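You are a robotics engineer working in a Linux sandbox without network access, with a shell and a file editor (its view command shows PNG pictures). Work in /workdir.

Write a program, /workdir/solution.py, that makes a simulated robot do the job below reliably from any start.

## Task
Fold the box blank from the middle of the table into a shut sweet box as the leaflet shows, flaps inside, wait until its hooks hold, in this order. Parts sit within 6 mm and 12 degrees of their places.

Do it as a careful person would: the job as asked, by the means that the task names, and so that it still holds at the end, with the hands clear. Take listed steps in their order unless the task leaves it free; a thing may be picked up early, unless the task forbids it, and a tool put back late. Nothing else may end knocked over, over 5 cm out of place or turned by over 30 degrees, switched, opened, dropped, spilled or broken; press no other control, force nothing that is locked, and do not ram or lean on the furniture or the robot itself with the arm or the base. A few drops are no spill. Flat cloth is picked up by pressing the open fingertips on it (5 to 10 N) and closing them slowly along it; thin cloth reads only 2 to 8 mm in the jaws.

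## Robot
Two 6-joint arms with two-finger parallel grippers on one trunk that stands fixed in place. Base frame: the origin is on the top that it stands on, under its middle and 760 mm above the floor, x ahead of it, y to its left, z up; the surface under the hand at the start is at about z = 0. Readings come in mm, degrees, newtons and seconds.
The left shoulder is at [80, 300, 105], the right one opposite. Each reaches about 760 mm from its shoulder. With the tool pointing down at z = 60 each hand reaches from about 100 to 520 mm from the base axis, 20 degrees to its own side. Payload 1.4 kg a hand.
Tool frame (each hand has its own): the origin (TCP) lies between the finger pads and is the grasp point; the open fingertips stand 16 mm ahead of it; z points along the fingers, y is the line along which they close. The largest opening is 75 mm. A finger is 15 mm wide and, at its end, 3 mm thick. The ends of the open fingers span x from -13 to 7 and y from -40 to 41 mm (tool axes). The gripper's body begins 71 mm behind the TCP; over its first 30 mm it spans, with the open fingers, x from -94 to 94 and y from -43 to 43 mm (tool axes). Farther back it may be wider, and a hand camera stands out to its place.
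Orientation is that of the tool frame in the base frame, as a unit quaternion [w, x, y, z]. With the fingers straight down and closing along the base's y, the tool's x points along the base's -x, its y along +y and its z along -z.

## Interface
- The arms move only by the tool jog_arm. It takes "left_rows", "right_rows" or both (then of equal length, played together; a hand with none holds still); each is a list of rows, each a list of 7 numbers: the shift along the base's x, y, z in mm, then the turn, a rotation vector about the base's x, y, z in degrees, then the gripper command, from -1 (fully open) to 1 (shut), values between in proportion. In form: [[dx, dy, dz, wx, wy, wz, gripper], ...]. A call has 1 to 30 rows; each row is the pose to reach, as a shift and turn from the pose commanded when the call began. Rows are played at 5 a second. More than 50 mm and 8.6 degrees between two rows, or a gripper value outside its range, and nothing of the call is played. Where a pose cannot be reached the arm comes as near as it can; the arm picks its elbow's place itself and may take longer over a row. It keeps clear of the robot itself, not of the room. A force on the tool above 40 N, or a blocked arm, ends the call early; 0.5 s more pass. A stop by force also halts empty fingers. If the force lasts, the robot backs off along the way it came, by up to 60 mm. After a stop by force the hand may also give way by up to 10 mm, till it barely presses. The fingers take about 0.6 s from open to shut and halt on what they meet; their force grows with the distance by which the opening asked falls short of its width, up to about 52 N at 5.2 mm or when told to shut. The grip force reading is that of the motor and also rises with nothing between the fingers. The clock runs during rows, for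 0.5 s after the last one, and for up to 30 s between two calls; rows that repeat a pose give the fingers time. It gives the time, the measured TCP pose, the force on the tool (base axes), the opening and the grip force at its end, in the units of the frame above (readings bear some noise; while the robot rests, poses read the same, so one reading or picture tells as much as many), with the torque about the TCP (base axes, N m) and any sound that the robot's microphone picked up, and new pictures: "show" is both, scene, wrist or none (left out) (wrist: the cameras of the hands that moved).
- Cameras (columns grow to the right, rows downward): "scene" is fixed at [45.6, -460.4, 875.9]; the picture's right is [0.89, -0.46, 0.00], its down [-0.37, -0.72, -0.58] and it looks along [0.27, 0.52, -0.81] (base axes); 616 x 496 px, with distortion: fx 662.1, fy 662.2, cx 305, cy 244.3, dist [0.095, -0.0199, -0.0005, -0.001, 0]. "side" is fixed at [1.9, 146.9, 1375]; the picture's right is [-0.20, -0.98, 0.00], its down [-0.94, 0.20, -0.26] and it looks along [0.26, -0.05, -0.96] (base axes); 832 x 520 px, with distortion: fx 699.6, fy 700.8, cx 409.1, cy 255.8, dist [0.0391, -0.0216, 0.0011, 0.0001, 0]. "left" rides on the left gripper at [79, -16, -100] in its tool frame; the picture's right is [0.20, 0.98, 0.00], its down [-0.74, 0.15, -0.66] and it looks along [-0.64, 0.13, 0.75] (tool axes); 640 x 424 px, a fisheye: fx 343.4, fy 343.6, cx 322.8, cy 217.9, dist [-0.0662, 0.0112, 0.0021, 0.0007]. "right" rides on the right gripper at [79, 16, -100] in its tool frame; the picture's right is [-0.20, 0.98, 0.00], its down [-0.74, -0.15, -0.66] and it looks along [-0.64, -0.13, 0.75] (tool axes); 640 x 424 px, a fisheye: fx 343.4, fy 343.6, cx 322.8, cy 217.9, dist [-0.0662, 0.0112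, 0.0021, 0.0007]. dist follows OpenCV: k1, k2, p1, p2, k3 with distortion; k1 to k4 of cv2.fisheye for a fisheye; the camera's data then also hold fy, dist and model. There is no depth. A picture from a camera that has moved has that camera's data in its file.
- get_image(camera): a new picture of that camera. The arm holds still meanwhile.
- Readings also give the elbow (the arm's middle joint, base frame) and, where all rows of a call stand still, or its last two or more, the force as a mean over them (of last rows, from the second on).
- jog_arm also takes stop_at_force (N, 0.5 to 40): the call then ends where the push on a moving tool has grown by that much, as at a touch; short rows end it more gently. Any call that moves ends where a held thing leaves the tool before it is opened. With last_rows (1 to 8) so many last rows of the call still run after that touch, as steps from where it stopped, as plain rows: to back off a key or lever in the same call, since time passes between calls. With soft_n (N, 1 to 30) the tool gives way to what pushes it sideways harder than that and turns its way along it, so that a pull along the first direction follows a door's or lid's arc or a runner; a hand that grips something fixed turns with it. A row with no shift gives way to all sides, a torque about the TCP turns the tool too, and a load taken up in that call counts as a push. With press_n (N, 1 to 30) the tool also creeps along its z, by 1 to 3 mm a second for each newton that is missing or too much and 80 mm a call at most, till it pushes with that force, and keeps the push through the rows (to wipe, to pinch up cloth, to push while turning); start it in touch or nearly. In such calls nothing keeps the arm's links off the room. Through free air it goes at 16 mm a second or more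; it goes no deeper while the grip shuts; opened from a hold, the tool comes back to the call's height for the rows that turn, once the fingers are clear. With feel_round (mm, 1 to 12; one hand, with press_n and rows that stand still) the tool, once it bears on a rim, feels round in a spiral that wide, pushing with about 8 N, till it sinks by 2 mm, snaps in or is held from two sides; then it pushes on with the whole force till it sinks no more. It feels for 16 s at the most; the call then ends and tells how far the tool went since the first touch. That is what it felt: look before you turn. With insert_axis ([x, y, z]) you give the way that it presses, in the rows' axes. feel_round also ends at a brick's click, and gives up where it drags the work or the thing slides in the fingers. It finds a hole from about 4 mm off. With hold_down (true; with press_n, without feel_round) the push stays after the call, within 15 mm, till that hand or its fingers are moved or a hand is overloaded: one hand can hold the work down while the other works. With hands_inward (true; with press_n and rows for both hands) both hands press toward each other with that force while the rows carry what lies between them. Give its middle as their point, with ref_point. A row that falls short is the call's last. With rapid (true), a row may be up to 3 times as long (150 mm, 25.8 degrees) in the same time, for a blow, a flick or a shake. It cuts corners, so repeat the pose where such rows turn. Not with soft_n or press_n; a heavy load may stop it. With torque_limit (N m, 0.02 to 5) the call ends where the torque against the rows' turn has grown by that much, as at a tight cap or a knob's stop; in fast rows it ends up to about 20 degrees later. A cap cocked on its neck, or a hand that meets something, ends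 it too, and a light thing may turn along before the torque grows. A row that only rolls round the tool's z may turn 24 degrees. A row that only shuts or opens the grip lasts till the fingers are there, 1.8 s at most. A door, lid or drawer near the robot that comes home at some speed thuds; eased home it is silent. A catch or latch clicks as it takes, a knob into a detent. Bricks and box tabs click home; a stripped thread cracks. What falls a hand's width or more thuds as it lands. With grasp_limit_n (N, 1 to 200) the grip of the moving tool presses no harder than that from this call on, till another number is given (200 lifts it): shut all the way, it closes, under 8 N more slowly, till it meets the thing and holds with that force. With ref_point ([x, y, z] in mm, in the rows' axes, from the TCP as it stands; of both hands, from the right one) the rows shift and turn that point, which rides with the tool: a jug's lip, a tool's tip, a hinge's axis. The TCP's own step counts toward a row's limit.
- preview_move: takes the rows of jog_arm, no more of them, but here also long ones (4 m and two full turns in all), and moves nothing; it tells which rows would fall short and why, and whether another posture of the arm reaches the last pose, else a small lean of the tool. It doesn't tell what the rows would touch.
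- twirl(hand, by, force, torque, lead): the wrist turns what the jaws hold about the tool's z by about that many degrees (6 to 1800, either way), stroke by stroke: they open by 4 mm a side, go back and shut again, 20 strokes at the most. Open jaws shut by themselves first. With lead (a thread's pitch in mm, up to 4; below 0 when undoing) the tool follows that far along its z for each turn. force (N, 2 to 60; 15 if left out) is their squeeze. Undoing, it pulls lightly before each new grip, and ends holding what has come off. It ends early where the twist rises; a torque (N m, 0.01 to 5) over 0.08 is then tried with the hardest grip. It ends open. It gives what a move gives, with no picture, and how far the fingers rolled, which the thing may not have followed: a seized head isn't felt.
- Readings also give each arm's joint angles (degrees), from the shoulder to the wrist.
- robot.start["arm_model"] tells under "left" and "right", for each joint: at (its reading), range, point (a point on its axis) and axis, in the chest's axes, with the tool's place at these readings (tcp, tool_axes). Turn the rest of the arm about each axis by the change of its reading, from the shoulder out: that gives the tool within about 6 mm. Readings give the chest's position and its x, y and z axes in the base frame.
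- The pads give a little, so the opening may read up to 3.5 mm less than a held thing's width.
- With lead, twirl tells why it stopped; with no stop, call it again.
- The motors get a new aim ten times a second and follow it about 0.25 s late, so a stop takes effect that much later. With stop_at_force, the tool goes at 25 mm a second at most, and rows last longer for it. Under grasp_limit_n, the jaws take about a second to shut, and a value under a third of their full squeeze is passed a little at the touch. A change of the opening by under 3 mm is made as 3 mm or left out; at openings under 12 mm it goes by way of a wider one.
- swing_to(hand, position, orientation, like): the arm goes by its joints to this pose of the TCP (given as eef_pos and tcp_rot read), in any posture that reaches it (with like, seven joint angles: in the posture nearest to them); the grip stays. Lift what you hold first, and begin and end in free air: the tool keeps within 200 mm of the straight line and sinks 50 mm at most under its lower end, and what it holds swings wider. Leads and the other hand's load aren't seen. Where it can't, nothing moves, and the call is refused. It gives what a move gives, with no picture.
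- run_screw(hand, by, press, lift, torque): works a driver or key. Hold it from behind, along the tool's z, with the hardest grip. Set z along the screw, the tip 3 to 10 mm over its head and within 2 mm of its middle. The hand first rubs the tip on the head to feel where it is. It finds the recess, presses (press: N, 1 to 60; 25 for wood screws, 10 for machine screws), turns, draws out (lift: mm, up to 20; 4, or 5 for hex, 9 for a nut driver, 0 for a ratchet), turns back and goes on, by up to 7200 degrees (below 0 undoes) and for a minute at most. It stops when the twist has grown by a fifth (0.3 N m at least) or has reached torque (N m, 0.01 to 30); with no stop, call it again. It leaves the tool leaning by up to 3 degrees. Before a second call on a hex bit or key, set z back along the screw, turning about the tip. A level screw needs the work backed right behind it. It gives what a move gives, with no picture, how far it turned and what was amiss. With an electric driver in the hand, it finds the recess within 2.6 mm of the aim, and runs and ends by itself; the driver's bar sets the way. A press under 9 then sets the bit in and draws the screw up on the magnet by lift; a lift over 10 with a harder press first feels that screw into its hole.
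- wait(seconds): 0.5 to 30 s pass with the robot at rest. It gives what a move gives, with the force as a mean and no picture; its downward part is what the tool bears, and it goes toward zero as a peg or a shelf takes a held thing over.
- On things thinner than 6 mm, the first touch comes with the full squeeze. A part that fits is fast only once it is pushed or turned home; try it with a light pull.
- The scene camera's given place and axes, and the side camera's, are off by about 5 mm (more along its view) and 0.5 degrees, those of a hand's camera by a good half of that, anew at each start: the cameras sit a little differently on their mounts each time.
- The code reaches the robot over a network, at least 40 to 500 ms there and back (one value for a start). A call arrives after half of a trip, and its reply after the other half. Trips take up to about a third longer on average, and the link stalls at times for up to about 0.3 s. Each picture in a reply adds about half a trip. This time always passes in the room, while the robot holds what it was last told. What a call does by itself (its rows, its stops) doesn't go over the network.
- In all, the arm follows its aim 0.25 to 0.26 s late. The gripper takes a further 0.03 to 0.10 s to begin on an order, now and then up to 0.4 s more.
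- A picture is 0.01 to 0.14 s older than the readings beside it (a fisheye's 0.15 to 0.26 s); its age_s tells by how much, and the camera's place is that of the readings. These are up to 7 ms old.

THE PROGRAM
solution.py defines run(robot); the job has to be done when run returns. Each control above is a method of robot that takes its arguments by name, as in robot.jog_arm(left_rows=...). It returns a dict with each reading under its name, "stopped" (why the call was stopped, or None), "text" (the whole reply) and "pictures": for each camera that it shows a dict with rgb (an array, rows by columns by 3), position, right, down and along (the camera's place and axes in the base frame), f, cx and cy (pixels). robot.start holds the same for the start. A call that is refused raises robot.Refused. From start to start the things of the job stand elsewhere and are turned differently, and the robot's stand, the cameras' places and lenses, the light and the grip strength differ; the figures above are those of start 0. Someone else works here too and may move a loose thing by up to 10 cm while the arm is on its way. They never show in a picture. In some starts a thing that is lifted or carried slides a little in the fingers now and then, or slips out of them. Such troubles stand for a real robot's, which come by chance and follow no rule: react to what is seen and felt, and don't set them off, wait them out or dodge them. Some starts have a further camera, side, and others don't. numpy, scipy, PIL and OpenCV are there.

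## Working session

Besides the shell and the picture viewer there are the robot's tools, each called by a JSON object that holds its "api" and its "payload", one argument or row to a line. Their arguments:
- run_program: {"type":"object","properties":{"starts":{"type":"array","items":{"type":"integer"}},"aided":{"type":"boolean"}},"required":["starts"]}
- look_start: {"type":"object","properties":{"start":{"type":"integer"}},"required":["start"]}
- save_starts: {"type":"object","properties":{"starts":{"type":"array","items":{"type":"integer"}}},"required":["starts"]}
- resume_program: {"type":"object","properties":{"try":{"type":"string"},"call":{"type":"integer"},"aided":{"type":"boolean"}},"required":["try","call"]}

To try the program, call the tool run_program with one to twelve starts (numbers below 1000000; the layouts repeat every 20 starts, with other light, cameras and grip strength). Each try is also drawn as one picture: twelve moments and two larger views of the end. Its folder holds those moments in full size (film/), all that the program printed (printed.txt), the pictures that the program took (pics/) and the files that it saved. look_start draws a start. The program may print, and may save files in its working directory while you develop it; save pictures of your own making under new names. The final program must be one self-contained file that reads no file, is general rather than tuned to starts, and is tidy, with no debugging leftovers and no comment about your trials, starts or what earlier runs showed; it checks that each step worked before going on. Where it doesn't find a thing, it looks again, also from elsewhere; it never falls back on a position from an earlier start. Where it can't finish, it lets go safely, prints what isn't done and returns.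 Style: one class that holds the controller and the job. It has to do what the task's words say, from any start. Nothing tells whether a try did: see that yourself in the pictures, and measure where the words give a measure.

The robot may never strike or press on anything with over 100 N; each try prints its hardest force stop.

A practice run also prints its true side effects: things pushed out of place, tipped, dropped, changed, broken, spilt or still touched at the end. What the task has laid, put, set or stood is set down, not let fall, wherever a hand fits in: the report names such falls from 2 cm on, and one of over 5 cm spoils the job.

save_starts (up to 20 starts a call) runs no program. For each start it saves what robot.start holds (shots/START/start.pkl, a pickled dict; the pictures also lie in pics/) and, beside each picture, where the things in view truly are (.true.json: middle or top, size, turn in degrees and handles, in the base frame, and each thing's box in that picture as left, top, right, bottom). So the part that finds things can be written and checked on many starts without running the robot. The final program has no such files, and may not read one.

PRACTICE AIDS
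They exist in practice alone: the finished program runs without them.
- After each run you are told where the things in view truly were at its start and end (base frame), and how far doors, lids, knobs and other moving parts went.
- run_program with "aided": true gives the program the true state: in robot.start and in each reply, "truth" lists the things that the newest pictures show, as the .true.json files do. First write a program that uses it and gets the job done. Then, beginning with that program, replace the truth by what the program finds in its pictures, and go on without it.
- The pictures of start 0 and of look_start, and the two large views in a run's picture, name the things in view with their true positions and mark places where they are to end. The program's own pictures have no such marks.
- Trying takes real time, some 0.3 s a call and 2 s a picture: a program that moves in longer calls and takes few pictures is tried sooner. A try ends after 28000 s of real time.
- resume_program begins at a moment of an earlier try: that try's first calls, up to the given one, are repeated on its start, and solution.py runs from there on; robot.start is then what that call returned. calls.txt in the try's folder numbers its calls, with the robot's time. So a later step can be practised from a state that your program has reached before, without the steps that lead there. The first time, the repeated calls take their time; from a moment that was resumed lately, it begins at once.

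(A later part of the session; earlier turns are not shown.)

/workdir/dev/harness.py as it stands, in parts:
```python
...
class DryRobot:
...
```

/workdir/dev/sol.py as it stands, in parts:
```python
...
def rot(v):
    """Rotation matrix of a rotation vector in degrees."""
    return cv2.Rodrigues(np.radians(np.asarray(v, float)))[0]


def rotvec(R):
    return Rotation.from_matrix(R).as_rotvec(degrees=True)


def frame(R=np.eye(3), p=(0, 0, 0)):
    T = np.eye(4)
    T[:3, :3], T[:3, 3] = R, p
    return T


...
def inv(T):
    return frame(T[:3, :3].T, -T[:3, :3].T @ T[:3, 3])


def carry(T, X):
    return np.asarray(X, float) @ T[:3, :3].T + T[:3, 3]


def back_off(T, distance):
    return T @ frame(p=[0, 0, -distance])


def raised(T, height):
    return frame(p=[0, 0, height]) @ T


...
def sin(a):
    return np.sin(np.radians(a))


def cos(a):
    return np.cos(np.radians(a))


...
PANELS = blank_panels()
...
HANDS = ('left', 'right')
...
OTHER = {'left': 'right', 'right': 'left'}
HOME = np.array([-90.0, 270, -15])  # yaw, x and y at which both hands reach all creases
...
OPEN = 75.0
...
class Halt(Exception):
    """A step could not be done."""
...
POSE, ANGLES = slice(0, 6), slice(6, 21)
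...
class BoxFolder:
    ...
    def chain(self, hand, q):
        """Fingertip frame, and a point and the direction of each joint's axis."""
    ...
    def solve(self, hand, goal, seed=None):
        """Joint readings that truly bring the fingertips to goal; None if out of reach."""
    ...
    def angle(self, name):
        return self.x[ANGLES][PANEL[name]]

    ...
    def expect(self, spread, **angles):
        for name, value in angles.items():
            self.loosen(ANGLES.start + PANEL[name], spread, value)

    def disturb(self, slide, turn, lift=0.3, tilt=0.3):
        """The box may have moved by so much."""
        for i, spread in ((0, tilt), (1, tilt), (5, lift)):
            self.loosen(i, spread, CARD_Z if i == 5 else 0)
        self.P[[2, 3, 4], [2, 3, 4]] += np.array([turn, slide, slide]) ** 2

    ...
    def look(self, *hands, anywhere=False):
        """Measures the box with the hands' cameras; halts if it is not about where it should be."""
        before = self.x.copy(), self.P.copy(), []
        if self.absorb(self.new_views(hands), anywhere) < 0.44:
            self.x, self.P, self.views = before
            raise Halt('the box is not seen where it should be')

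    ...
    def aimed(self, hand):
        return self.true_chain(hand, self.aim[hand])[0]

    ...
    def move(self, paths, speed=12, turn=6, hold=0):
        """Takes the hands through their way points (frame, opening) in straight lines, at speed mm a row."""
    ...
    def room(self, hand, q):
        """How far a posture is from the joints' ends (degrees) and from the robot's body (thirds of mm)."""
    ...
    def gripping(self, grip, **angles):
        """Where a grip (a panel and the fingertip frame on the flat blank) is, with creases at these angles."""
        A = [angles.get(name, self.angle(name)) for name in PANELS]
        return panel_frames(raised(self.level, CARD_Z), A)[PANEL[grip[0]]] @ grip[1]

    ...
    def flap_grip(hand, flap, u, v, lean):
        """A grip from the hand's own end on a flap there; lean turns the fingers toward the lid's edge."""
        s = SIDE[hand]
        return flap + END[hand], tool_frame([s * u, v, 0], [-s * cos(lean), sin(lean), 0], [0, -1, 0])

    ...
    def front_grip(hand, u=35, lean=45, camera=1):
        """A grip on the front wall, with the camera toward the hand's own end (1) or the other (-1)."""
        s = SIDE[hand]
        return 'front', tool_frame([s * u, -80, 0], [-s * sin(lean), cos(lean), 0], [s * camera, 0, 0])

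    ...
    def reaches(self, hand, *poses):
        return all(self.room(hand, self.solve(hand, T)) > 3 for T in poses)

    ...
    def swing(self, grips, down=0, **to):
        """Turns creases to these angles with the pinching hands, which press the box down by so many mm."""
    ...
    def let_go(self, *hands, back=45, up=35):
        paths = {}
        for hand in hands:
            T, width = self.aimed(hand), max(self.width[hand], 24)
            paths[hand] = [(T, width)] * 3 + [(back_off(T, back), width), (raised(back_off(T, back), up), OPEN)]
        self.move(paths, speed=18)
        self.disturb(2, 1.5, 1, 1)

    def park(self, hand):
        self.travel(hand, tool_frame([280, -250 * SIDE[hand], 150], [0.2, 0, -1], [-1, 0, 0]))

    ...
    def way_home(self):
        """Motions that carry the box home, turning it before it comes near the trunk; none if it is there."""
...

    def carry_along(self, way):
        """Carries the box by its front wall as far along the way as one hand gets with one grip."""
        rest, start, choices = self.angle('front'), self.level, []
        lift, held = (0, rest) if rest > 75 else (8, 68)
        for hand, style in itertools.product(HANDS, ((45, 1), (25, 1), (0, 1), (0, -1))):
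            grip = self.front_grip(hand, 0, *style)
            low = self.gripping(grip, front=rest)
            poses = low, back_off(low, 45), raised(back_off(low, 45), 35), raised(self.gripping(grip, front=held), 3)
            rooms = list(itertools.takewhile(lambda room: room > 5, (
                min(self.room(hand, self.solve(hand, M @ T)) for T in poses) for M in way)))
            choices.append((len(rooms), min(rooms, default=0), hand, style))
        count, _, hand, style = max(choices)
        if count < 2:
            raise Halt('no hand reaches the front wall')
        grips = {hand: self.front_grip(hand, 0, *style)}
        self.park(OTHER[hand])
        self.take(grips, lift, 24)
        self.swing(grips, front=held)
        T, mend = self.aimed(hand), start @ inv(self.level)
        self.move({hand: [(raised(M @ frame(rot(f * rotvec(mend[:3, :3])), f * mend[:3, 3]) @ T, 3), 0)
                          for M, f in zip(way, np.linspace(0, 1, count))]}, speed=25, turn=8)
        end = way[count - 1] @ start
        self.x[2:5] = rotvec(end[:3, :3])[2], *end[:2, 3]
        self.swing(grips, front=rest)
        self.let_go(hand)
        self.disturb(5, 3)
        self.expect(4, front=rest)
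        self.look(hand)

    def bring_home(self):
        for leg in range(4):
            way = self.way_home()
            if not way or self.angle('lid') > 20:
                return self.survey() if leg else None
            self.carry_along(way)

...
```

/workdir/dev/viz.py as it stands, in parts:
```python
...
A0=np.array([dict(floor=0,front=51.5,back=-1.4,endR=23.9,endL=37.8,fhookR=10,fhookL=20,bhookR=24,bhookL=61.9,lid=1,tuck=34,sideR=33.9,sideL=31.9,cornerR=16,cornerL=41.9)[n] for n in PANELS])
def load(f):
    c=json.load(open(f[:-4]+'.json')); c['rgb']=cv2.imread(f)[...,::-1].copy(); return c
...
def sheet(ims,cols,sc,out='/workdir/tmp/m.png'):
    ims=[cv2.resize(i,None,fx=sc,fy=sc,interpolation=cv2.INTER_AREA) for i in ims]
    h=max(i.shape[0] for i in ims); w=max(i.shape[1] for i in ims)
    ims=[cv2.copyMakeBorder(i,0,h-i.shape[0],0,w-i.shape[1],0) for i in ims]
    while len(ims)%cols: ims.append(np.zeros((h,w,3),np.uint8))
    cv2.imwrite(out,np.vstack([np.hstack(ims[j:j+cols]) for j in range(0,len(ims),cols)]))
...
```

```bash
cd /workdir && grep -A1 "tuck_in" runs/042_start114/full.txt | cut -c1-260 | head -24;  grep -v "^      |" runs/042_start218/full.txt | sed -n '/fold_side_flaps/,$p' | cut -c1-330 | head -40
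```

```text
== #198 t=356 tuck_in:1088/travel:713 281 -11 1 y-91 t0 
      | l at [-25.8  91.2  70.2] err [-0.8 -0.6  1.1] [ 0.4 -0.   0.3] F [-2.4 -2.8 -0.5] w 0.0
== #199 t=359 _run_code:88/tuck_in:1089 281 -11 1 y-91 t0 
      | l at [-25.5  70.7   5.5] err [-0.5 -1.3 -1.5] [ 0.1 -0.  -0. ] F [-1.5 -2.6 -1.5] w 0.0
== #200 t=361 tuck_in:1090/travel:713 281 -11 1 y-91 t0 
      | r at [  2.2 -34.8 163.5] err [ 2.3  2.2 -0.6] [-0.2  0.1 -0.2] F [ 0.4 -0.7  0.9] w 0.0
== #201 t=365 _run_code:88/tuck_in:1091 281 -11 1 y-91 t0 tuck=49 lid=27
      | r at [  0.8 -59.  100.6] err [0.9 0.1 0.8] [-0.1  0.   0.2] F [0.2 0.5 1.8] w 0.0
== #202 t=367 _run_code:88/tuck_in:1092 275 -11 1 y-90 t0 tuck=57
      | r at [  0.7 -39.5  83.6] err [ 0.7 -4.2 -2.2] [-1.  -0.   0.5] F [ 1.8 -4.3 -0.2] w 0.0 | l at [-25.3  63.    7.6] err [-0.3  5.   0.6] [ 1.  -0.4  0.3] F [-0.6  6.2  0.7] w 0.0
== #203 t=370 _run_code:88/tuck_in:1094 274 -11 1 y-90 t0 lid=29 tuck=86
      | r at [ -0.4 -42.   54.3] err [-0.4  0.2 -0.5] [-0.2 -0.   0.2] F [ 1.4 -0.5  1.6] w 0.0
== #204 t=372 _run_code:88/tuck_in:1095 274 -11 1 y-90 t0 tuck=51
      | r at [  0.1 -75.9  67.8] err [ 0.1 -0.7 -0.9] [-0.2 -0.1  0.2] F [ 2.1  0.5 -2.2] w 0.0 | l at [-25.3  85.7  11.9] err [-0.2  0.7  0.8] [0.5 0.1 0.2] F [-4.3 -4.9 -1.3] w 0.0
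== #205 t=373 _run_code:88/tuck_in:1096 274 -11 1 y-90 t0 
      | r at [  0.1 -90.2 113.1] err [ 0.2  0.1 -0.5] [-0.1 -0.1  0.3] F [ 3.8  0.6 -3.3] w 0.0 | l at [-25.6  90.9  68. ] err [-0.6 -0.9 -1.1] [0.3 0.2 0.1] F [ 0.7 -0.2 -1.1] w 0.0
--
== #208   seen 0.64 _run_code:88/tuck_in:1101 tuck=94(51) lid=68(29)
== #208 HALT step 6: the crease "lid" is seen at 68 degrees only
== #186 t=420 fold_side_flaps:1062/travel:713 282 -6 1 y-92 t0 
== #187 t=425 fold_side_flaps:1062/travel:713 282 -6 1 y-92 t0 
#190 look ('left', 'right') share 0.77 pose [  0.   -0.1 -91.7 286.1  -4.6   1.5] true [282.0, -6.0, 1.0] front=90(90) back=90(90) lid=-2(-2) tuck=47(48) endR=90(90) fhookR=89(89) bhookR=89(89) sideR=18(17) cornerR=61(60) endL=90(90) fhookL=89(89) bhookL=89(88) sideL=16(16) cornerL=58(57) 1.4s
== #190   seen 0.77 _run_code:88/fold_side_flaps:1063 
== #191 t=431 _run_code:88/fold_side_flaps:1065 282 -6 1 y-92 t0 
    > heard: thud, thud, thud, thud
== #192 t=436 _run_code:88/fold_side_flaps:1066 284 -8 1 y-92 t0 sideL=98 sideR=105 cornerR=106 cornerL=98 tuck=45
    > heard: thud, thud, thud, thud
== #193 t=440 _run_code:88/fold_side_flaps:1069 283 -8 1 y-92 t0 sideR=88 sideL=88 cornerR=88 cornerL=88 lid=26
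== #194 t=443 _run_code:88/fold_side_flaps:1071 283 -8 1 y-92 t0 
#197 look ('left', 'right') share 0.65 pose [ -0.    0.1 -91.4 285.7  -6.    1.3] true [283.0, -8.0, 1.0] front=90(90) back=90(90) lid=27(26) tuck=46(45) endR=90(90) fhookR=89(89) bhookR=89(89) sideR=89(88) cornerR=91(88) endL=90(90) fhookL=89(89) bhookL=89(88) sideL=88(88) cornerL=90(88) 0.6s
== #197   seen 0.65 _run_code:88/fold_side_flaps:1075 
== #197 HALT step 5: the crease "lid" is seen at 27 degrees only
== #198 t=448 withdraw:153/withdraw:797 283 -8 1 y-92 t0 
    > left hand out of reach, approached as far as the arm can: row 7 (row 7: the arm would meet the robot's body; short by 16.0 mm and 0.0 degrees)
== #199 t=451 withdraw:798/let_go:787 283 -8 1 y-92 t0 
== #200 t=453 withdraw:153/withdraw:797 283 -8 1 y-92 t0 
    > right hand out of reach, approached as far as the arm can: row 6 (row 6: the arm would meet the robot's body; short by 16.0 mm and 0.0 degrees)
== #201 t=455 withdraw:798/let_go:787 283 -8 1 y-92 t0 
== #202 t=461 park:791/travel:713 283 -8 1 y-92 t0 
== #204 t=469 park:791/travel:713 283 -8 1 y-92 t0 
== #208 t=476 overlook:815/travel:713 283 -8 1 y-92 t0 
== #209 t=479 overlook:815/travel:713 283 -8 1 y-92 t0 
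#212 look ('left', 'right') share 0.49 pose [ -0.   -0.  -90.8 304.8  -7.8   1.2] true [283.0, -8.0, 1.0] front=67(90) back=90(90) lid=38(26) tuck=1(45) endR=72(90) fhookR=84(89) bhookR=96(89) sideR=98(88) cornerR=91(88)? endL=99(90) fhookL=85(89) bhookL=91(88) sideL=98(88) cornerL=84(88) 2.3s
== #212   seen 0.49 find:842/survey:822 sideL=98(88) sideR=98(88) tuck=1(45) lid=38(26) endL=99(90) endR=72(90) front=67(90) bhookR=96(89)
== #213 t=487 overlook:815/travel:713 283 -8 1 y-92 t0 
== #214 t=489 overlook:815/travel:713 283 -8 1 y-92 t0 
#217 look ('left', 'right') share 0.32 pose [ -0.1   0.  -91.5 302.2  -7.9   1.2] true [283.0, -8.0, 1.0] front=68(90) back=108(90) lid=14(26) tuck=-3(45) endR=72(90) fhookR=85(89) bhookR=103(89) sideR=98(88) cornerR=74(88) endL=90(90) fhookL=85(89) bhookL=100(88) sideL=96(88) cornerL=75(88) 4.2s
== #217   seen 0.32 find:842/survey:822 cornerL=75(88) sideL=96(88) cornerR=74(88) sideR=98(88) tuck=-3(45) bhookL=100(88) lid=14(26) endR=72(90) bhookR=103(89) back=108(90) front=68(90)
== #217 HALT step 5: the box is not seen where it should be
== #218 t=498 withdraw:153/withdraw:797 283 -8 1 y-92 t0 
== #219 t=500 withdraw:153/withdraw:797 283 -8 1 y-92 t0 
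== #220 t=504 park:791/travel:713 283 -8 1 y-92 t0 
== #222 t=509 park:791/travel:713 283 -8 1 y-92 t0 
== #224 t=513 overlook:815/travel:713 283 -8 1 y-92 t0 
== #227 t=519 overlook:815/travel:713 283 -8 1 y-92 t0 
== #228 t=520 overlook:815/travel:713 283 -8 1 y-92 t0 
#231 look ('left', 'right') share 0.12 pose [ -0.   -0.  -39.3 280.1  -0.6   1.2] true [283.0, -8.0, 1.0] front=102(90) back=0(90) lid=-0(26) tuck=1(45)? endR=76(90)? fhookR=85(89)? bhookR=96(89)? sideR=98(88)? cornerR=91(88)? endL=98(90) fhookL=85(89)? bhookL=81(88)? sideL=98(88)? cornerL=84(88)? 2.3s
== #231   seen 0.12 find:842/survey:822 sideR=98(88) tuck=1(45) lid=-0(26) endR=76(90) sideL=98(88) front=102(90) bhookR=96(89) endL=98(90) bhookL=81(88) back=0(90)
== #231 HALT step 5: the box is not seen where it should be
```

```bash
cd /workdir && cat dev/replay.py dev/viz.py; ls runs/042_start218 runs/042_start218/pics | head -30; cat runs/042_start218/pics/$(ls runs/042_start218/pics | grep json | sed -n 12p) | head -40; cat tmp/pp.py; du -sh runs; df -h /workdir | tail -1
```

```text
"""offline replay of the looks of a run"""
import re,os
from harness import *
def looks(run):
    """yields (n, cams, picture dicts, state before, state after, log line)"""
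    d=f'/workdir/runs/{run}'; pics=[f for f in sorted(glob.glob(d+'/pics/*.png')) if not os.path.basename(f).startswith('000') and re.search('left|right',f)]
    for l in open(d+'/full.txt'):
        m=re.match(r'#(\d+) look \((.*?)\) share',l)
        if not m: continue
        n=int(m.group(1)); cams=re.findall(r'\w+',m.group(2)); fs,pics=pics[:len(cams)],pics[len(cams):]
        assert all(c in f for c,f in zip(cams,fs)),(cams,fs)
        yield n,cams,fs,f'{d}/st/{n-1}.pkl',f'{d}/st/{n}.pkl',l
def revive(cls,f):
    j=cls.__new__(cls); j.__dict__.update(pickle.load(open(f,'rb'))); j.views=[]; return j
import sys,json,pickle,glob
from sol import *
np.set_printoptions(suppress=True,linewidth=220,precision=1)
TRUE={'front wall':'front','back wall':'back','far end wall':'endR','near end wall':'endL','far front hook tab':'fhookR','near front hook tab':'fhookL','far back hook tab':'bhookR','near back hook tab':'bhookL','lid':'lid','tuck flap':'tuck','far lid side flap':'sideR','near lid side flap':'sideL','far lid corner tab':'cornerR','near lid corner tab':'cornerL'}
A0=np.array([dict(floor=0,front=51.5,back=-1.4,endR=23.9,endL=37.8,fhookR=10,fhookL=20,bhookR=24,bhookL=61.9,lid=1,tuck=34,sideR=33.9,sideL=31.9,cornerR=16,cornerL=41.9)[n] for n in PANELS])
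def load(f):
    c=json.load(open(f[:-4]+'.json')); c['rgb']=cv2.imread(f)[...,::-1].copy(); return c
def overlay(v,k=1,text=''):
    im=cv2.resize(v['cam']['rgb'][...,::-1],None,fx=k,fy=k,interpolation=cv2.INTER_CUBIC); m=v.get('edges')
    im[cv2.resize(cv2.morphologyEx(v['free'],cv2.MORPH_GRADIENT,np.ones((2,2))),(im.shape[1],im.shape[0]),interpolation=0)>0]=(255,128,0)
    if m:
      for p,d,w,u in zip(m['p'],m['offset'],m['weight'],m['outline']|m['inner']):
        cv2.circle(im,tuple(((p+.5)*k).astype(int)),1,(0,255,0) if w>0 and abs(d)<2 else (0,0,255) if u else (255,255,0),-1)
    cv2.putText(im,text,(5,im.shape[0]-8),0,0.6,(0,255,255),2)
    return im
def sheet(ims,cols,sc,out='/workdir/tmp/m.png'):
    ims=[cv2.resize(i,None,fx=sc,fy=sc,interpolation=cv2.INTER_AREA) for i in ims]
    h=max(i.shape[0] for i in ims); w=max(i.shape[1] for i in ims)
    ims=[cv2.copyMakeBorder(i,0,h-i.shape[0],0,w-i.shape[1],0) for i in ims]
    while len(ims)%cols: ims.append(np.zeros((h,w,3),np.uint8))
    cv2.imwrite(out,np.vstack([np.hstack(ims[j:j+cols]) for j in range(0,len(ims),cols)]))
class Fake:
    def __init__(s,n): s.start=pickle.load(open(f'/workdir/shots/{n}/start.pkl','rb'))
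runs/042_start218:
calls.txt
film
film.png
full.txt
ov
pics
printed.txt
solution.py
st

runs/042_start218/pics:
000_left.json
000_left.png
000_right.json
000_right.png
000_scene.json
000_scene.png
000_side.json
000_side.png
002_scene.json
002_scene.png
007_left.json
007_left.png
008_right.json
008_right.png
013_left.json
013_left.png
014_right.json
014_right.png
{"position": [236.1, -227.0, 147.5], "right": [-0.802, -0.4547, -0.3876], "down": [-0.4787, 0.1008, 0.8722], "along": [-0.3574, 0.8849, -0.2984], "f": 343.4, "cx": 322.8, "cy": 217.9, "fy": 343.6, "dist": [-0.0662, 0.0112, 0.0021, 0.0007], "model": "fisheye", "age_s": 0.157}import sys; sys.path.insert(0,'/workdir/dev')
from viz import *
run=sys.argv[1]; sub=sys.argv[2]; a,b=int(sys.argv[3]),int(sys.argv[4])
fs=sorted(glob.glob(f'/workdir/runs/{run}/{sub}/*.'+('png' if sub=='pics' else 'jpg')))
fs=fs[a:b] if sub=='pics' else [f for f in fs if a<=int(f.split('/')[-1][:3])<=b]
ims=[]
for f in fs:
    im=cv2.imread(f); cv2.putText(im,f.split('/')[-1],(200,20),0,.7,(0,255,255),2); ims.append(im)
cols=int(sys.argv[5]) if len(sys.argv)>5 else 2
sheet(ims,cols,min(1,2/cols)); print([f.split('/')[-1] for f in fs])
1.6G	runs
/dev/vda        252G  3.2G   79G   4% /
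```

```bash
cd /workdir && python tmp/pp.py 042_start218 ov 197 217 3
```

```text
['197_left.jpg', '197_right.jpg', '212_left.jpg', '212_right.jpg', '217_left.jpg', '217_right.jpg']
```

View /workdir/tmp/m.png

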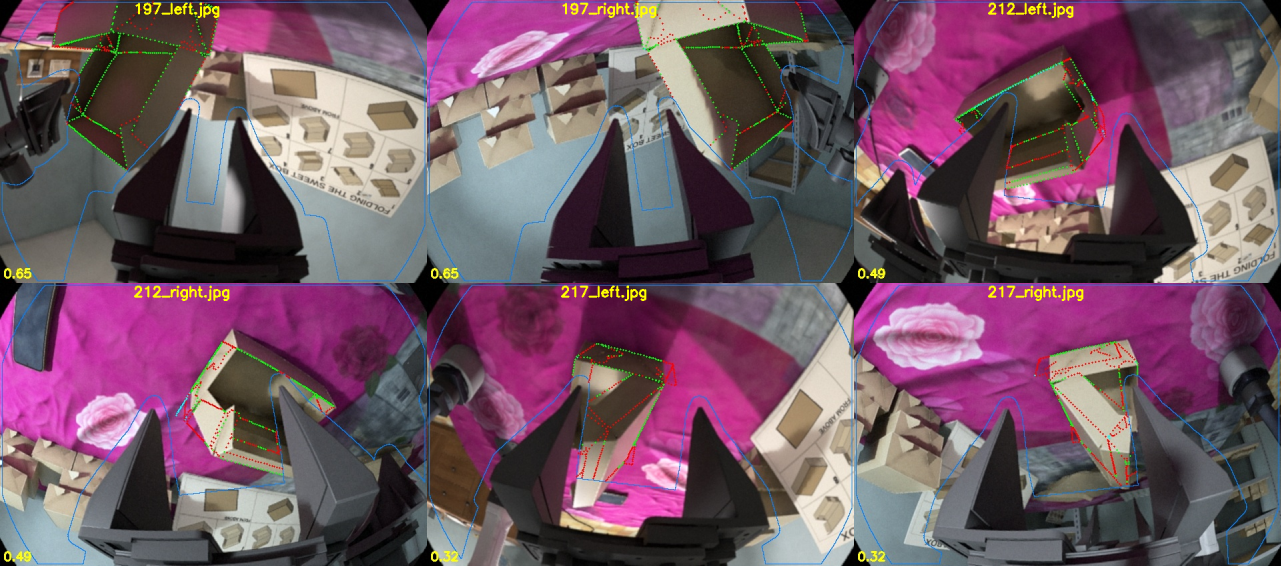

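```bash
cd /workdir && python - <<'E'
s=open('dev/sol.py').read()
a=s.index("    def carry_along(self"); b=s.index("    def bring_home")
new='''    def carrying_range(self, hand, grip, way):
        """How many steps of the way a hand can carry the box by this grip and still let go, and how easily."""
        low = self.gripping(grip)
        high = raised(self.gripping(grip, **{grip[0]: max(self.angle(grip[0]), 68)}), 3)
        rooms = list(itertools.takewhile(lambda room: room > 4, (self.room(hand, self.solve(hand, M @ high)) for M in way)))
        stops = [i for i, M in enumerate(way[:len(rooms)])
                 if self.reaches(hand, M @ low, M @ back_off(low, 45), raised(M @ back_off(low, 45), 35))]
        return (stops[-1], min(rooms[:stops[-1] + 1])) if 0 in stops else (0, 0)

    def carry_along(self, way):
        """Carries the box by a wall as far along the way as one hand gets with one grip."""
        fronts = [(hand, self.front_grip(hand, 0, *style)) for hand in HANDS for style in ((45, 1), (25, 1), (0, 1), (0, -1))]
        ends = [(hand, self.flap_grip(hand, 'end', 116, 0, lean)) for hand in HANDS for lean in (0, 30)]
        for choices in (fronts, ends):
            (last, _), hand, grip = max(((self.carrying_range(*choice, way), *choice) for choice in choices),
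                                        key=lambda choice: choice[0])
            if last:
                break
        else:
            raise Halt('no hand reaches a wall to carry it by')
        wall, rest, start = grip[0], self.angle(grip[0]), self.level
        self.park(OTHER[hand])
        self.take({hand: grip}, 9 if rest < 75 else 0, 24)
        self.swing({hand: grip}, **{wall: max(rest, 68)})
        T, mend = self.aimed(hand), start @ inv(self.level)
        self.move({hand: [(raised(M @ frame(rot(f * rotvec(mend[:3, :3])), f * mend[:3, 3]) @ T, 3), 0)
                          for M, f in zip(way, np.linspace(0, 1, last + 1))]}, speed=25, turn=8)
        end = way[last] @ start
        self.x[2:5] = rotvec(end[:3, :3])[2], *end[:2, 3]
        self.swing({hand: grip}, **{wall: max(rest, 37)})
        self.let_go(hand)
        self.disturb(5, 3)
        self.expect(4, **{wall: self.angle(wall)})
        self.look(hand)

'''
s=s[:a]+new+s[b:]
open('dev/sol.py','w').write(s)
E
cat > tmp/carry.py <<'E'
import sys; sys.path.insert(0,'dev')
from harness import *
import glob,io,contextlib
class T(Harness,BoxFolder):
    dry=True
    def travel(s,hand,T,width=OPEN):
        q=s.solve(hand,T)
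        if q is None: raise Halt('travel unreachable')
        s.aim[hand]=q; s.width[hand]=width
    def play(s,steps,hold=0):
        for h,st in steps.items():
            s.minroom=min(s.minroom,min(s.room(h,q) for q,_ in st)); s.aim[h],s.width[h]=st[-1]
    def survey(s,anywhere=False): pass
    def take(s,grips,*a,**k):
        for h,g in grips.items(): s.log.append(f"{h[0]}:{g[0]}@{s.x[2]:.0f}")
        super().take(grips,*a,**k)
cal=[pickle.load(open(f,'rb'))['x'] for f in sorted(glob.glob('runs/0[34][92]_*/st/20.pkl'))]
def trial(x,place,A):
    j=T(DryRobot()); j.x=x.copy(); j.x[:6]=0,0,*place,1.2; j.x[ANGLES]=A; j.minroom=99; j.log=[]
    try: j.bring_home(); r='ok' if not j.way_home() else 'NOT HOME'
    except Halt as e: r=str(e)
    return r,j
if sys.argv[1]=='std':
  for px in (290,340):
    for py in (-10,-60,-110):
        out=[]
        for x in cal[::2]:
            r,j=trial(x,(9,px+x[3]*0,py),A0); out.append((r,' '.join(j.log),round(j.minroom)))
        print(px,py,*out,sep='\n   ')
else:
  rng=np.random.default_rng(int(sys.argv[2])); n=0;bad=0
  TR=np.array([dict(floor=0,lid=-4,tuck=34,sideR=22,sideL=30,cornerR=16,cornerL=42).get(n,90) for n in PANELS])
  for k in range(40):
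    base,A=[((9,rng.choice([290,340]),rng.choice([-10,-60,-110])),A0),((-90,270,-15),A0),((-90,280,-15),TR)][k%3]
    a=rng.uniform(0,360); d=rng.uniform(40,100); place=(base[0]+rng.uniform(-25,25),base[1]+d*cos(a),base[2]+d*sin(a))
    r,j=trial(cal[k%len(cal)],place,A); print(k%3,np.round(place),r,' '.join(j.log),round(j.minroom))
E
time python tmp/carry.py std
```

```text
290
   -10
   ('ok', 'r:front@9 r:front@-49 r:front@-84', 4)
   ('ok', 'r:front@9 r:front@-49 l:front@-84', 4)
   ('ok', 'r:front@9 r:front@-49', 6)
   ('ok', 'r:front@9 r:front@-49 r:front@-55', 8)
   ('ok', 'r:front@9 r:front@-49 r:front@-55', 6)
   ('ok', 'r:front@9 r:front@-49 r:front@-55', 4)
   ('ok', 'r:front@9 r:front@-49 l:front@-84', 4)
   ('ok', 'r:front@9 r:front@-49', 4)
   ('ok', 'r:front@9 r:front@-49 l:front@-84', 5)
290
   -60
   ('ok', 'r:front@9 r:front@-49 r:front@-84', 4)
   ('ok', 'r:front@9 r:front@-49 l:front@-84', 4)
   ('ok', 'r:front@9 r:front@-49 l:endL@-67', 9)
   ('ok', 'r:front@9 r:front@-49 r:front@-55', 8)
   ('ok', 'r:front@9 r:front@-49 r:front@-55', 9)
   ('ok', 'r:front@9 r:front@-49 r:front@-55', 9)
   ('ok', 'r:front@9 r:front@-49 r:front@-84', 5)
   ('ok', 'r:front@9 r:front@-49 l:endL@-67', 9)
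   ('ok', 'r:front@9 r:front@-49 l:endL@-67', 10)
290
   -110
   ('ok', 'r:front@9 r:front@-49 l:endL@-67', 8)
   ('ok', 'r:front@9 r:front@-49 r:endR@-55 l:endL@-61', 4)
   ('ok', 'r:front@9 r:front@-49 l:endL@-67', 7)
   ('no hand reaches a wall to carry it by', 'r:front@9 r:front@-49', 8)
   ('ok', 'r:front@9 r:front@-55 l:endL@-61', 3)
   ('ok', 'r:front@9 r:front@-49 r:endR@-55 r:endR@-67', 1)
   ('ok', 'r:front@9 r:front@-55 r:front@-84', 4)
   ('ok', 'r:front@9 r:front@-49 l:endL@-67', 8)
   ('ok', 'r:front@9 r:front@-49 l:endL@-67', 9)
340
   -10
   ('ok', 'r:front@9 r:front@-55', 7)
   ('ok', 'r:front@9 r:front@-55', 8)
   ('ok', 'r:front@9 r:front@-55', 6)
   ('ok', 'r:front@9 r:front@-55', 8)
   ('ok', 'r:front@9 r:front@-55', 8)
   ('ok', 'r:front@9 r:front@-55', 7)
   ('ok', 'r:front@9 r:front@-55', 9)
   ('ok', 'r:front@9 r:front@-55', 5)
   ('ok', 'r:front@9 r:front@-55', 9)
340
   -60
   ('ok', 'r:front@9 r:front@-55 l:front@-84', 7)
   ('ok', 'r:front@9 r:front@-55 r:front@-73', 10)
   ('ok', 'r:front@9 r:front@-55', 10)
   ('ok', 'r:front@9 r:front@-55 r:front@-73', 10)
   ('ok', 'r:front@9 r:front@-55 l:front@-78', 4)
   ('ok', 'r:front@9 r:front@-55 l:front@-84', 4)
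   ('ok', 'r:front@9 r:front@-55 l:front@-84', 8)
   ('ok', 'r:front@9 r:front@-55', 9)
   ('ok', 'r:front@9 r:front@-55 l:front@-84', 5)
340
   -110
   ('ok', 'r:front@9 r:front@-55 l:front@-84', 8)
   ('ok', 'r:front@9 r:front@-55 l:endL@-73', 9)
   ('ok', 'r:front@9 r:front@-55 l:front@-84', 8)
   ('ok', 'r:front@9 r:front@-55 l:endL@-73', 10)
   ('ok', 'r:front@9 r:front@-55 l:front@-78', 4)
   ('ok', 'r:front@9 r:front@-55 l:front@-84', 5)
   ('ok', 'r:front@9 r:front@-55 l:front@-84', 4)
   ('ok', 'r:front@9 r:front@-55 l:front@-84', 3)
   ('ok', 'r:front@9 r:front@-55 l:front@-84', 5)
real	1m5.509s
user	1m5.630s
sys	0m0.052s
```

```bash
cd /workdir && python - <<'E'
s=open('dev/sol.py').read()
s=s.replace("""        fronts = [(hand, self.front_grip(hand, 0, *style)) for hand in HANDS for style in ((45, 1), (25, 1), (0, 1), (0, -1))]
""","""        styles = (0, 45, 1), (0, 25, 1), (0, 0, 1), (0, 0, -1), (30, 55, 1), (50, 40, 1), (60, 15, 1)
        fronts = [(hand, self.front_grip(hand, *style)) for hand in HANDS for style in styles]
""")
open('dev/sol.py','w').write(s)
s=open('tmp/carry.py').read()
s=s.replace("""s.log.append(f"{h[0]}:{g[0]}@{s.x[2]:.0f}")""","""s.log.append(f"{h[0]}:{g[0]}({g[1][0,3]:.0f},{np.degrees(np.arcsin(abs(g[1][0,2]))):.0f},{np.sign(g[1][0,0]):.0f})@{s.x[2]:.0f}")""").replace("cal[::2]","cal[::3]")
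open('tmp/carry.py','w').write(s)
E
time python tmp/carry.py std
```

```text
290
   -10
   ('ok', 'r:front(0,0,-1)@9 r:front(0,25,1)@-49 l:front(-50,40,-1)@-84', 4)
   ('ok', 'r:front(0,0,-1)@9 r:front(60,15,1)@-49 r:front(0,45,1)@-73', 4)
   ('ok', 'r:front(0,0,-1)@9 r:front(60,15,1)@-49 r:front(50,40,1)@-67 l:front(0,0,-1)@-84', 4)
   ('ok', 'r:front(0,0,-1)@9 r:front(0,45,1)@-49', 5)
   ('ok', 'r:front(0,0,-1)@9 r:front(0,25,1)@-49 l:front(0,0,-1)@-84', 4)
   ('ok', 'r:front(0,0,-1)@9 r:front(60,15,1)@-49 r:front(0,45,1)@-73', 4)
290
   -60
   ('ok', 'r:front(0,0,-1)@9 r:front(0,25,1)@-49 l:front(-50,40,-1)@-84', 4)
   ('ok', 'r:front(0,0,-1)@9 r:front(60,15,1)@-49 r:front(0,45,1)@-73', 3)
   ('ok', 'r:front(0,0,-1)@9 r:front(60,15,1)@-49 l:endL(-116,90,0)@-67', 6)
   ('ok', 'r:front(0,0,-1)@9 r:front(0,25,1)@-49 l:front(0,0,-1)@-84', 4)
   ('ok', 'r:front(0,0,-1)@9 r:front(0,25,1)@-49 l:front(-50,40,-1)@-84', 5)
   ('ok', 'r:front(0,0,-1)@9 r:front(60,15,1)@-49 r:front(0,45,1)@-73', 3)
290
   -110
   ('ok', 'r:front(0,0,-1)@9 r:front(0,25,1)@-49 l:endL(-116,90,0)@-67', 8)
   ('ok', 'r:front(0,0,-1)@9 r:front(60,15,1)@-49 r:front(50,40,1)@-67', 4)
   ('ok', 'r:front(0,0,-1)@9 r:front(60,15,1)@-49 r:front(50,40,1)@-67 l:front(0,0,-1)@-84', 4)
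   ('ok', 'r:front(0,0,-1)@9 r:front(0,25,1)@-49 r:front(50,40,1)@-67', 4)
   ('ok', 'r:front(0,0,-1)@9 r:front(0,25,1)@-55 l:front(-50,40,-1)@-84', 4)
   ('ok', 'r:front(0,0,-1)@9 r:front(0,25,1)@-49 l:front(0,0,-1)@-84', 4)
340
   -10
   ('ok', 'r:front(0,0,-1)@9 r:front(0,45,1)@-55', 7)
   ('ok', 'r:front(0,0,-1)@9 r:front(0,45,1)@-55', 6)
   ('ok', 'r:front(0,0,-1)@9 r:front(0,45,1)@-55', 8)
   ('ok', 'r:front(0,0,-1)@9 r:front(0,45,1)@-55', 7)
   ('ok', 'r:front(0,0,-1)@9 r:front(0,45,1)@-55', 9)
   ('ok', 'r:front(0,0,-1)@9 r:front(0,45,1)@-55', 8)
340
   -60
   ('ok', 'r:front(0,0,-1)@9 r:front(0,25,1)@-55 l:front(0,45,-1)@-84', 7)
   ('ok', 'r:front(0,0,-1)@9 r:front(0,25,1)@-55 l:front(0,45,-1)@-84', 4)
   ('ok', 'r:front(0,0,-1)@9 r:front(0,25,1)@-55 r:front(0,45,1)@-73', 10)
   ('ok', 'r:front(0,0,-1)@9 r:front(0,45,1)@-55', 10)
   ('ok', 'r:front(0,0,-1)@9 r:front(0,25,1)@-55 l:front(0,45,-1)@-84', 8)
   ('ok', 'r:front(0,0,-1)@9 r:front(0,45,1)@-55', 8)
340
   -110
   ('ok', 'r:front(0,0,-1)@9 r:front(0,25,1)@-55 l:front(-50,40,-1)@-84', 8)
   ('ok', 'r:front(0,0,-1)@9 r:front(0,25,1)@-55 l:front(0,45,-1)@-84', 5)
   ('ok', 'r:front(0,0,-1)@9 r:front(0,25,1)@-55 r:front(50,40,1)@-73 l:front(0,45,-1)@-84', 4)
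   ('ok', 'r:front(0,0,-1)@9 r:front(0,25,1)@-55 l:front(0,0,-1)@-84', 5)
   ('ok', 'r:front(0,0,-1)@9 r:front(0,25,1)@-55 l:front(0,0,-1)@-84', 4)
   ('ok', 'r:front(0,0,-1)@9 r:front(0,25,1)@-55 l:front(0,45,-1)@-84', 7)
real	0m53.945s
user	0m54.088s
sys	0m0.032s
```

```bash
cd /workdir && cat > tmp/t5.py <<'E'
import sys; sys.argv=['x','rand','0']
src=open('tmp/carry.py').read().split("if sys.argv[1]=='std'")[0]; exec(src)
j=T(DryRobot()); j.x=cal[6].copy(); j.x[ANGLES]=A0
print(j.model['right']['range'].T)
def why(hand,Tf):
    q=j.solve(hand,Tf)
    if q is None: return '  --  '
    Tt,points,_=j.chain(hand,q); low,high=j.model[hand]['range'].T
    eye,wrist=carry(Tt,[[89,0,-127],[-44,0,-140]])
    tr=np.linalg.norm(np.vstack([points[3:],eye,wrist])[:,:2],axis=1)-75
    own=np.linalg.norm(eye-np.vstack([np.linspace(points[0],points[1],3),np.linspace(points[1],points[2],9)]),axis=1).min()-85
    v=np.r_[q-low,high-q,tr/3,own/3]; n=[f'lo{i}' for i in range(6)]+[f'hi{i}' for i in range(6)]+['t3','t4','t5','tE','tW','own']
    return f'{n[v.argmin()]:>3}{v.min():3.0f}'
for place in ((-49,243,-70),(-49,260,-70),(-67,248,-45),(-67,265,-45),(-67,265,-80),(-80,258,-30),(-80,270,-30),(-90,270,-15),(-90,280,-15)):
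    j.x[:6]=0,0,*place,1.2; print(place)
    for hand,st in (('right',(0,25,1)),('right',(0,45,1)),('right',(35,45,1)),('right',(30,60,1)),('right',(0,45,-1)),('right',(40,45,-1)),('left',(35,45,1))):
        g=j.front_grip(hand,*st); low=j.gripping(g); high=raised(j.gripping(g,front=68),3)
        print('   ',hand[0],st,'\t',*[why(hand,P) for P in (high,low,back_off(low,45),raised(back_off(low,45),35))],sep=' | ')
E
python tmp/t5.py
```

```text
[[-148.  -88.    2.  -88.    2. -118.]
 [ 173.  118.  175.   88.  178.  118.]]
(-49, 243, -70)
    | r | (0, 25, 1) | 	 | hi2 24 | hi2  8 | hi2 15 | own 23
    | r | (0, 45, 1) | 	 | lo5  6 |   --   |   --   |   --  
    | r | (35, 45, 1) | 	 |   --   |   --   |   --   |   --  
    | r | (30, 60, 1) | 	 |   --   |   --   |   --   |   --  
    | r | (0, 45, -1) | 	 | own 21 | own  8 | own  0 | own  2
    | r | (40, 45, -1) | 	 | own 17 | own  5 | own -1 | own  0
    | l | (35, 45, 1) | 	 |  t3 -2 |  tE -3 |  tE-11 |  tE-11
(-49, 260, -70)
    | r | (0, 25, 1) | 	 | hi2 26 | hi2  9 | hi2 16 | lo5 19
    | r | (0, 45, 1) | 	 | lo5  2 |   --   |   --   |   --  
    | r | (35, 45, 1) | 	 |   --   |   --   |   --   |   --  
    | r | (30, 60, 1) | 	 |   --   |   --   |   --   |   --  
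    | r | (0, 45, -1) | 	 | own 23 | own 10 | own  4 | own  5
    | r | (40, 45, -1) | 	 | own 20 | own  8 | own  3 | own  3
    | l | (35, 45, 1) | 	 |  t3  3 |  t3 -0 |  tE -7 |  tE -7
(-67, 248, -45)
    | r | (0, 25, 1) | 	 | own 22 | hi2 11 | own  9 | own 11
    | r | (0, 45, 1) | 	 | hi2 17 | hi2  2 | hi2  6 | hi2 15
    | r | (35, 45, 1) | 	 | hi2 18 | hi2  2 | hi2 10 | hi2 18
    | r | (30, 60, 1) | 	 | hi2 18 | hi2  3 |   --   |   --  
    | r | (0, 45, -1) | 	 | hi2 14 |   --   | hi2  7 | hi2 13
    | r | (40, 45, -1) | 	 | hi2 19 | hi2  7 | own  6 | own  9
    | l | (35, 45, 1) | 	 |  t4  5 |  t4 -9 |  t4-22 |  t4-22
(-67, 265, -45)
    | r | (0, 25, 1) | 	 | own 27 | hi2 12 | own 13 | own 15
    | r | (0, 45, 1) | 	 | hi2 19 | hi2  3 | hi2  8 | hi2 16
    | r | (35, 45, 1) | 	 | hi2 21 | hi2  4 | hi2 11 | lo5 19
    | r | (30, 60, 1) | 	 | lo5 20 | hi2  7 |   --   |   --  
    | r | (0, 45, -1) | 	 | hi2 18 | hi2  4 | hi2 10 | hi2 16
    | r | (40, 45, -1) | 	 | hi2 23 | hi2 10 | own  8 | own 12
    | l | (35, 45, 1) | 	 |  t4 11 |  t4 -4 |  t4-16 |  t4-16
(-67, 265, -80)
    | r | (0, 25, 1) | 	 | own 23 | hi2  8 | own 11 | own 13
    | r | (0, 45, 1) | 	 | hi2 18 | hi2  3 | hi2 10 | hi2 19
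    | r | (35, 45, 1) | 	 | hi2 21 | hi2  6 |   --   |   --  
    | r | (30, 60, 1) | 	 |   --   |   --   |   --   |   --  
    | r | (0, 45, -1) | 	 | hi2 19 | hi2  7 | own  7 | own 10
    | r | (40, 45, -1) | 	 | own 21 | own  8 | own -1 | own  2
    | l | (35, 45, 1) | 	 |  t3 10 |  t3 -3 |  t4-10 |  t4-10
(-80, 258, -30)
    | r | (0, 25, 1) | 	 | own 20 |  t4 15 | own  5 |   --  
    | r | (0, 45, 1) | 	 | hi2 16 | hi2  4 | hi2  5 | own 12
    | r | (35, 45, 1) | 	 | hi2 14 |   --   | hi2  5 | own 10
    | r | (30, 60, 1) | 	 | hi2  6 |   --   |   --   | hi2  6
    | r | (0, 45, -1) | 	 |   --   |   --   |   --   | hi2  3
    | r | (40, 45, -1) | 	 | hi2  6 |   --   |   --   | hi2  7
    | l | (35, 45, 1) | 	 |  t4 20 |  t4  4 |  t4  3 |  t4  3
(-80, 270, -30)
    | r | (0, 25, 1) | 	 | own 23 | own 18 | own  8 | own 10
    | r | (0, 45, 1) | 	 | hi2 17 | hi2  5 | hi2  6 | hi2 14
    | r | (35, 45, 1) | 	 | hi2 15 |   --   | hi2  5 | hi2 13
    | r | (30, 60, 1) | 	 | hi2  8 |   --   |   --   | hi2  7
    | r | (0, 45, -1) | 	 |   --   |   --   |   --   | hi2  4
    | r | (40, 45, -1) | 	 | hi2  9 |   --   |   --   | hi2  8
    | l | (35, 45, 1) | 	 |  t4 24 |  t4  8 |  t4  6 |  t4  6
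(-90, 270, -15)
    | r | (0, 25, 1) | 	 | own 24 |  t4  9 |  t4  2 |  t4  2
    | r | (0, 45, 1) | 	 | hi2 20 | hi2 11 | hi2 10 | own 11
    | r | (35, 45, 1) | 	 | hi2 15 | hi2  5 | hi2  6 | own  6
    | r | (30, 60, 1) | 	 | hi2  4 |   --   |   --   | hi2  3
    | r | (0, 45, -1) | 	 |   --   |   --   |   --   |   --  
    | r | (40, 45, -1) | 	 |   --   |   --   |   --   |   --  
    | l | (35, 45, 1) | 	 | hi2 21 | hi2 11 | hi2 10 | own 15
(-90, 280, -15)
    | r | (0, 25, 1) | 	 | own 26 |  t4 12 |  t4  6 |  t4  6
    | r | (0, 45, 1) | 	 | hi2 21 | hi2 11 | hi2 10 | own 14
    | r | (35, 45, 1) | 	 | hi2 16 | hi2  6 | hi2  6 | own  8
    | r | (30, 60, 1) | 	 | hi2  5 |   --   |   --   | hi2  3
    | r | (0, 45, -1) | 	 |   --   |   --   |   --   |   --  
    | r | (40, 45, -1) | 	 |   --   |   --   |   --   |   --  
    | l | (35, 45, 1) | 	 | hi2 21 | hi2 12 | hi2 11 | hi2 18
```

```bash
cd /workdir && python - <<'E'
s=open('dev/sol.py').read()
a=s.index("    def carrying_range(self"); b=s.index("    def bring_home")
new='''    def carrying_range(self, hand, grip, way):
        """How many steps of the way a hand can carry the box by this grip and still let go, and how easily."""
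        low, high = (self.gripping(grip, **{grip[0]: angle}) for angle in self.carrying_angles(grip[0]))
        rooms = list(itertools.takewhile(lambda room: room > 5, (self.room(hand, self.solve(hand, M @ high)) for M in way)))
        stops = [i for i, M in enumerate(way[:len(rooms)])
                 if self.reaches(hand, M @ low, M @ back_off(low, 45), raised(M @ back_off(low, 45), 35))]
        return (stops[-1], min(rooms[:stops[-1] + 1])) if 0 in stops else (0, 0)

    def carrying_angles(self, wall):
        """The angles at which a wall is taken and let go, and at which it is held on the way."""
        rest = self.angle(wall)
        return (rest, rest) if rest > 75 else (rest + 9, max(rest + 9, 68))

    def carry_along(self, way):
        """Carries the box by a wall as far along the way as one hand gets with one grip."""
        styles = (45, 1), (35, 1), (25, 1), (0, 1), (0, -1)
        fronts = [(hand, self.front_grip(hand, 0, *style)) for hand in HANDS for style in styles]
        ends = [(hand, self.flap_grip(hand, 'end', 116, 0, lean)) for hand in HANDS for lean in (0, 30)]
        for choices in (fronts, ends):
            (last, _), hand, grip = max(((self.carrying_range(*choice, way), *choice) for choice in choices),
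                                        key=lambda choice: choice[0])
            if last:
                break
        else:
            raise Halt('no hand reaches a wall to carry it by')
        wall, start = grip[0], self.level
        rest, (low, high) = self.angle(wall), self.carrying_angles(wall)
        self.park(OTHER[hand])
        self.take({hand: grip}, low - rest, 24)
        self.swing({hand: grip}, **{wall: high})
        T, mend = self.aimed(hand), start @ inv(self.level)
        self.move({hand: [(raised(M @ frame(rot(f * rotvec(mend[:3, :3])), f * mend[:3, 3]) @ T, 3), 0)
                          for M, f in zip(way, np.linspace(0, 1, last + 1))]}, speed=25, turn=8)
        end = way[last] @ start
        self.x[2:5] = rotvec(end[:3, :3])[2], *end[:2, 3]
        self.swing({hand: grip}, **{wall: low})
        self.let_go(hand)
        self.disturb(5, 3)
        self.expect(6, **{wall: rest})
        self.look(hand)

'''
s=s[:a]+new+s[b:]
open('dev/sol.py','w').write(s)
s=open('tmp/carry.py').read()
s=s.replace("""{np.degrees(np.arcsin(abs(g[1][0,2]))):.0f},{np.sign(g[1][0,0]):.0f})""","""{np.degrees(np.arcsin(abs(g[1][0,2]))):.0f})""").replace("{g[1][0,3]:.0f},","").replace("cal[::3]","cal[::2]")
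s=s.replace("""print(px,py,*out,sep='\\n   ')""","""import collections; print(px,py,'minroom',min(o[2] for o in out),*[f'{n}x {k}' for k,n in collections.Counter(o[:2] for o in out).items()],sep=' ')""")
open('tmp/carry.py','w').write(s)
E
time python tmp/carry.py std; python tmp/carry.py r 0
```

```text
290 -10 minroom 4 6x ('ok', 'r:front(0)@9 r:front(25)@-49') 3x ('ok', 'r:front(0)@9 r:front(35)@-49')
290 -60 minroom 4 4x ('ok', 'r:front(0)@9 r:front(25)@-49') 2x ('ok', 'r:front(0)@9 r:front(35)@-49') 3x ('ok', 'r:front(0)@9 r:front(25)@-55')
290 -110 minroom 3 8x ('ok', 'r:front(0)@9 r:front(25)@-55') 1x ('ok', 'r:front(0)@9 r:front(35)@-55')
340 -10 minroom 8 4x ('ok', 'r:front(0)@9 r:front(25)@-55') 5x ('ok', 'r:front(0)@9 r:front(35)@-55')
340 -60 minroom 4 6x ('ok', 'r:front(0)@9 r:front(25)@-55') 2x ('ok', 'r:front(0)@9 r:front(35)@-55') 1x ('ok', 'r:front(0)@9 r:front(25)@-61')
340 -110 minroom 3 3x ('ok', 'r:front(0)@9 r:front(25)@-55') 5x ('ok', 'r:front(0)@9 r:front(25)@-61') 1x ('ok', 'r:front(0)@9 r:front(35)@-61')
0 [-15. 335. -18.] ok l:front(45)@-15 17
1 [-79. 335. -55.] ok l:front(45)@-79 21
2 [-115.  362.  -50.] ok l:front(45)@-115 25
0 [ -7. 372. -92.] ok r:front(0)@-7 r:front(35)@-60 12
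1 [-94. 214. -30.] ok l:front(45)@-94 5
2 [-83. 337.  41.] ok l:front(25)@-83 36
0 [ 33. 216.   7.] no hand reaches a wall to carry it by r:front(0)@33 r:endR(60)@-31 5
1 [-96. 222. -81.] ok l:front(0)@-96 5
2 [-99. 267. -85.] ok l:front(25)@-99 33
0 [   2.  364. -121.] ok r:front(0)@2 r:front(25)@-61 8
1 [-98. 237.  53.] ok l:front(35)@-98 6
2 [-84. 321. -49.] ok l:front(25)@-84 35
0 [ -4. 333. -86.] ok r:front(0)@-4 r:front(25)@-61 6
1 [-107.  326.    7.] ok r:front(35)@-107 15
2 [-112.  295.  -67.] ok l:front(35)@-112 40
0 [ 13. 354. -17.] ok r:front(0)@13 r:front(35)@-56 12
1 [-68. 246. -61.] ok r:front(25)@-68 12
2 [-69. 341.  33.] ok l:front(25)@-69 33
0 [  5. 357. -80.] ok r:front(0)@5 r:front(25)@-60 7
1 [-92. 367. -18.] ok l:front(45)@-92 21
2 [-76. 208. -14.] ok r:front(25)@-76 24
0 [  31.  282. -142.] no hand reaches a wall to carry it by r:front(0)@31 3
1 [ -67.  257. -110.] ok r:front(25)@-67 11
2 [-67. 345. -90.] ok l:front(25)@-67 36
0 [ 25. 382. -26.] no hand reaches a wall to carry it by  99
1 [-69. 280.  73.] ok r:front(35)@-69 16
2 [-68. 215. -31.] ok r:front(25)@-68 29
0 [-15. 331. -86.] ok r:front(0)@-15 r:front(25)@-61 4
1 [-89. 355.  -6.] ok l:front(45)@-89 22
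2 [-112.  363.   21.] ok l:front(35)@-112 23
0 [ 12. 251. -18.] ok r:front(0)@12 r:front(25)@-39 8
1 [-104.  275.   78.] ok r:front(25)@-104 10
2 [-87. 262.  58.] ok r:front(25)@-87 36
0 [   5.  287. -131.] ok r:front(0)@5 r:front(25)@-55 10
1 [-97. 202. -85.] ok l:endL(90)@-97 16
2 [-108.  204.  -66.] ok l:front(45)@-108 30
0 [ 25. 376. -83.] no hand reaches a wall to carry it by  99
1 [-97. 290. -51.] ok l:front(45)@-97 21
2 [-80. 248. -61.] ok l:front(25)@-80 32
0 [-13. 404. -44.] ok l:front(45)@-13 12
real	0m50.693s
user	0m50.809s
sys	0m0.072s
```

```bash
cd /workdir && python - <<'E'
s=open('dev/sol.py').read()
s=s.replace("styles = (45, 1), (35, 1), (25, 1), (0, 1), (0, -1)","styles = (45, 1), (35, 1), (25, 1), (0, 1), (0, -1), (-25, -1)")
open('dev/sol.py','w').write(s)
E
python tmp/carry.py std; python tmp/carry.py r 0 | grep -v " ok "; python tmp/carry.py r 1 | grep -v " ok "
```

```text
290 -10 minroom 4 6x ('ok', 'r:front(0)@9 r:front(25)@-49') 3x ('ok', 'r:front(0)@9 r:front(35)@-49')
290 -60 minroom 4 4x ('ok', 'r:front(0)@9 r:front(25)@-49') 2x ('ok', 'r:front(0)@9 r:front(35)@-49') 3x ('ok', 'r:front(0)@9 r:front(25)@-55')
290 -110 minroom 3 8x ('ok', 'r:front(0)@9 r:front(25)@-55') 1x ('ok', 'r:front(0)@9 r:front(35)@-55')
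340 -10 minroom 8 4x ('ok', 'r:front(0)@9 r:front(25)@-55') 5x ('ok', 'r:front(0)@9 r:front(35)@-55')
340 -60 minroom 4 6x ('ok', 'r:front(0)@9 r:front(25)@-55') 2x ('ok', 'r:front(0)@9 r:front(35)@-55') 1x ('ok', 'r:front(0)@9 r:front(25)@-61')
340 -110 minroom 3 3x ('ok', 'r:front(0)@9 r:front(25)@-55') 5x ('ok', 'r:front(0)@9 r:front(25)@-61') 1x ('ok', 'r:front(0)@9 r:front(35)@-61')
0 [ 33. 216.   7.] no hand reaches a wall to carry it by r:front(0)@33 r:endR(60)@-31 5
0 [  31.  282. -142.] no hand reaches a wall to carry it by r:front(0)@31 3
1 [-95. 191.  27.] no hand reaches a wall to carry it by  99
0 [  22.  304. -196.] no hand reaches a wall to carry it by r:front(25)@22 r:front(0)@16 5
```

```bash
cd /workdir && python - <<'E'
import sys; sys.path.insert(0,'dev')
from viz import *
fs=['042_start114/ov/208_right.jpg','041_start105/ov/196_right.jpg','042_start114/ov/222_left.jpg','042_start114/ov/222_right.jpg','042_start114/ov/255_left.jpg','042_start114/ov/260_right.jpg']
sheet([cv2.imread('runs/'+f) for f in fs],3,.67)
E
```

```text
(no output)
```

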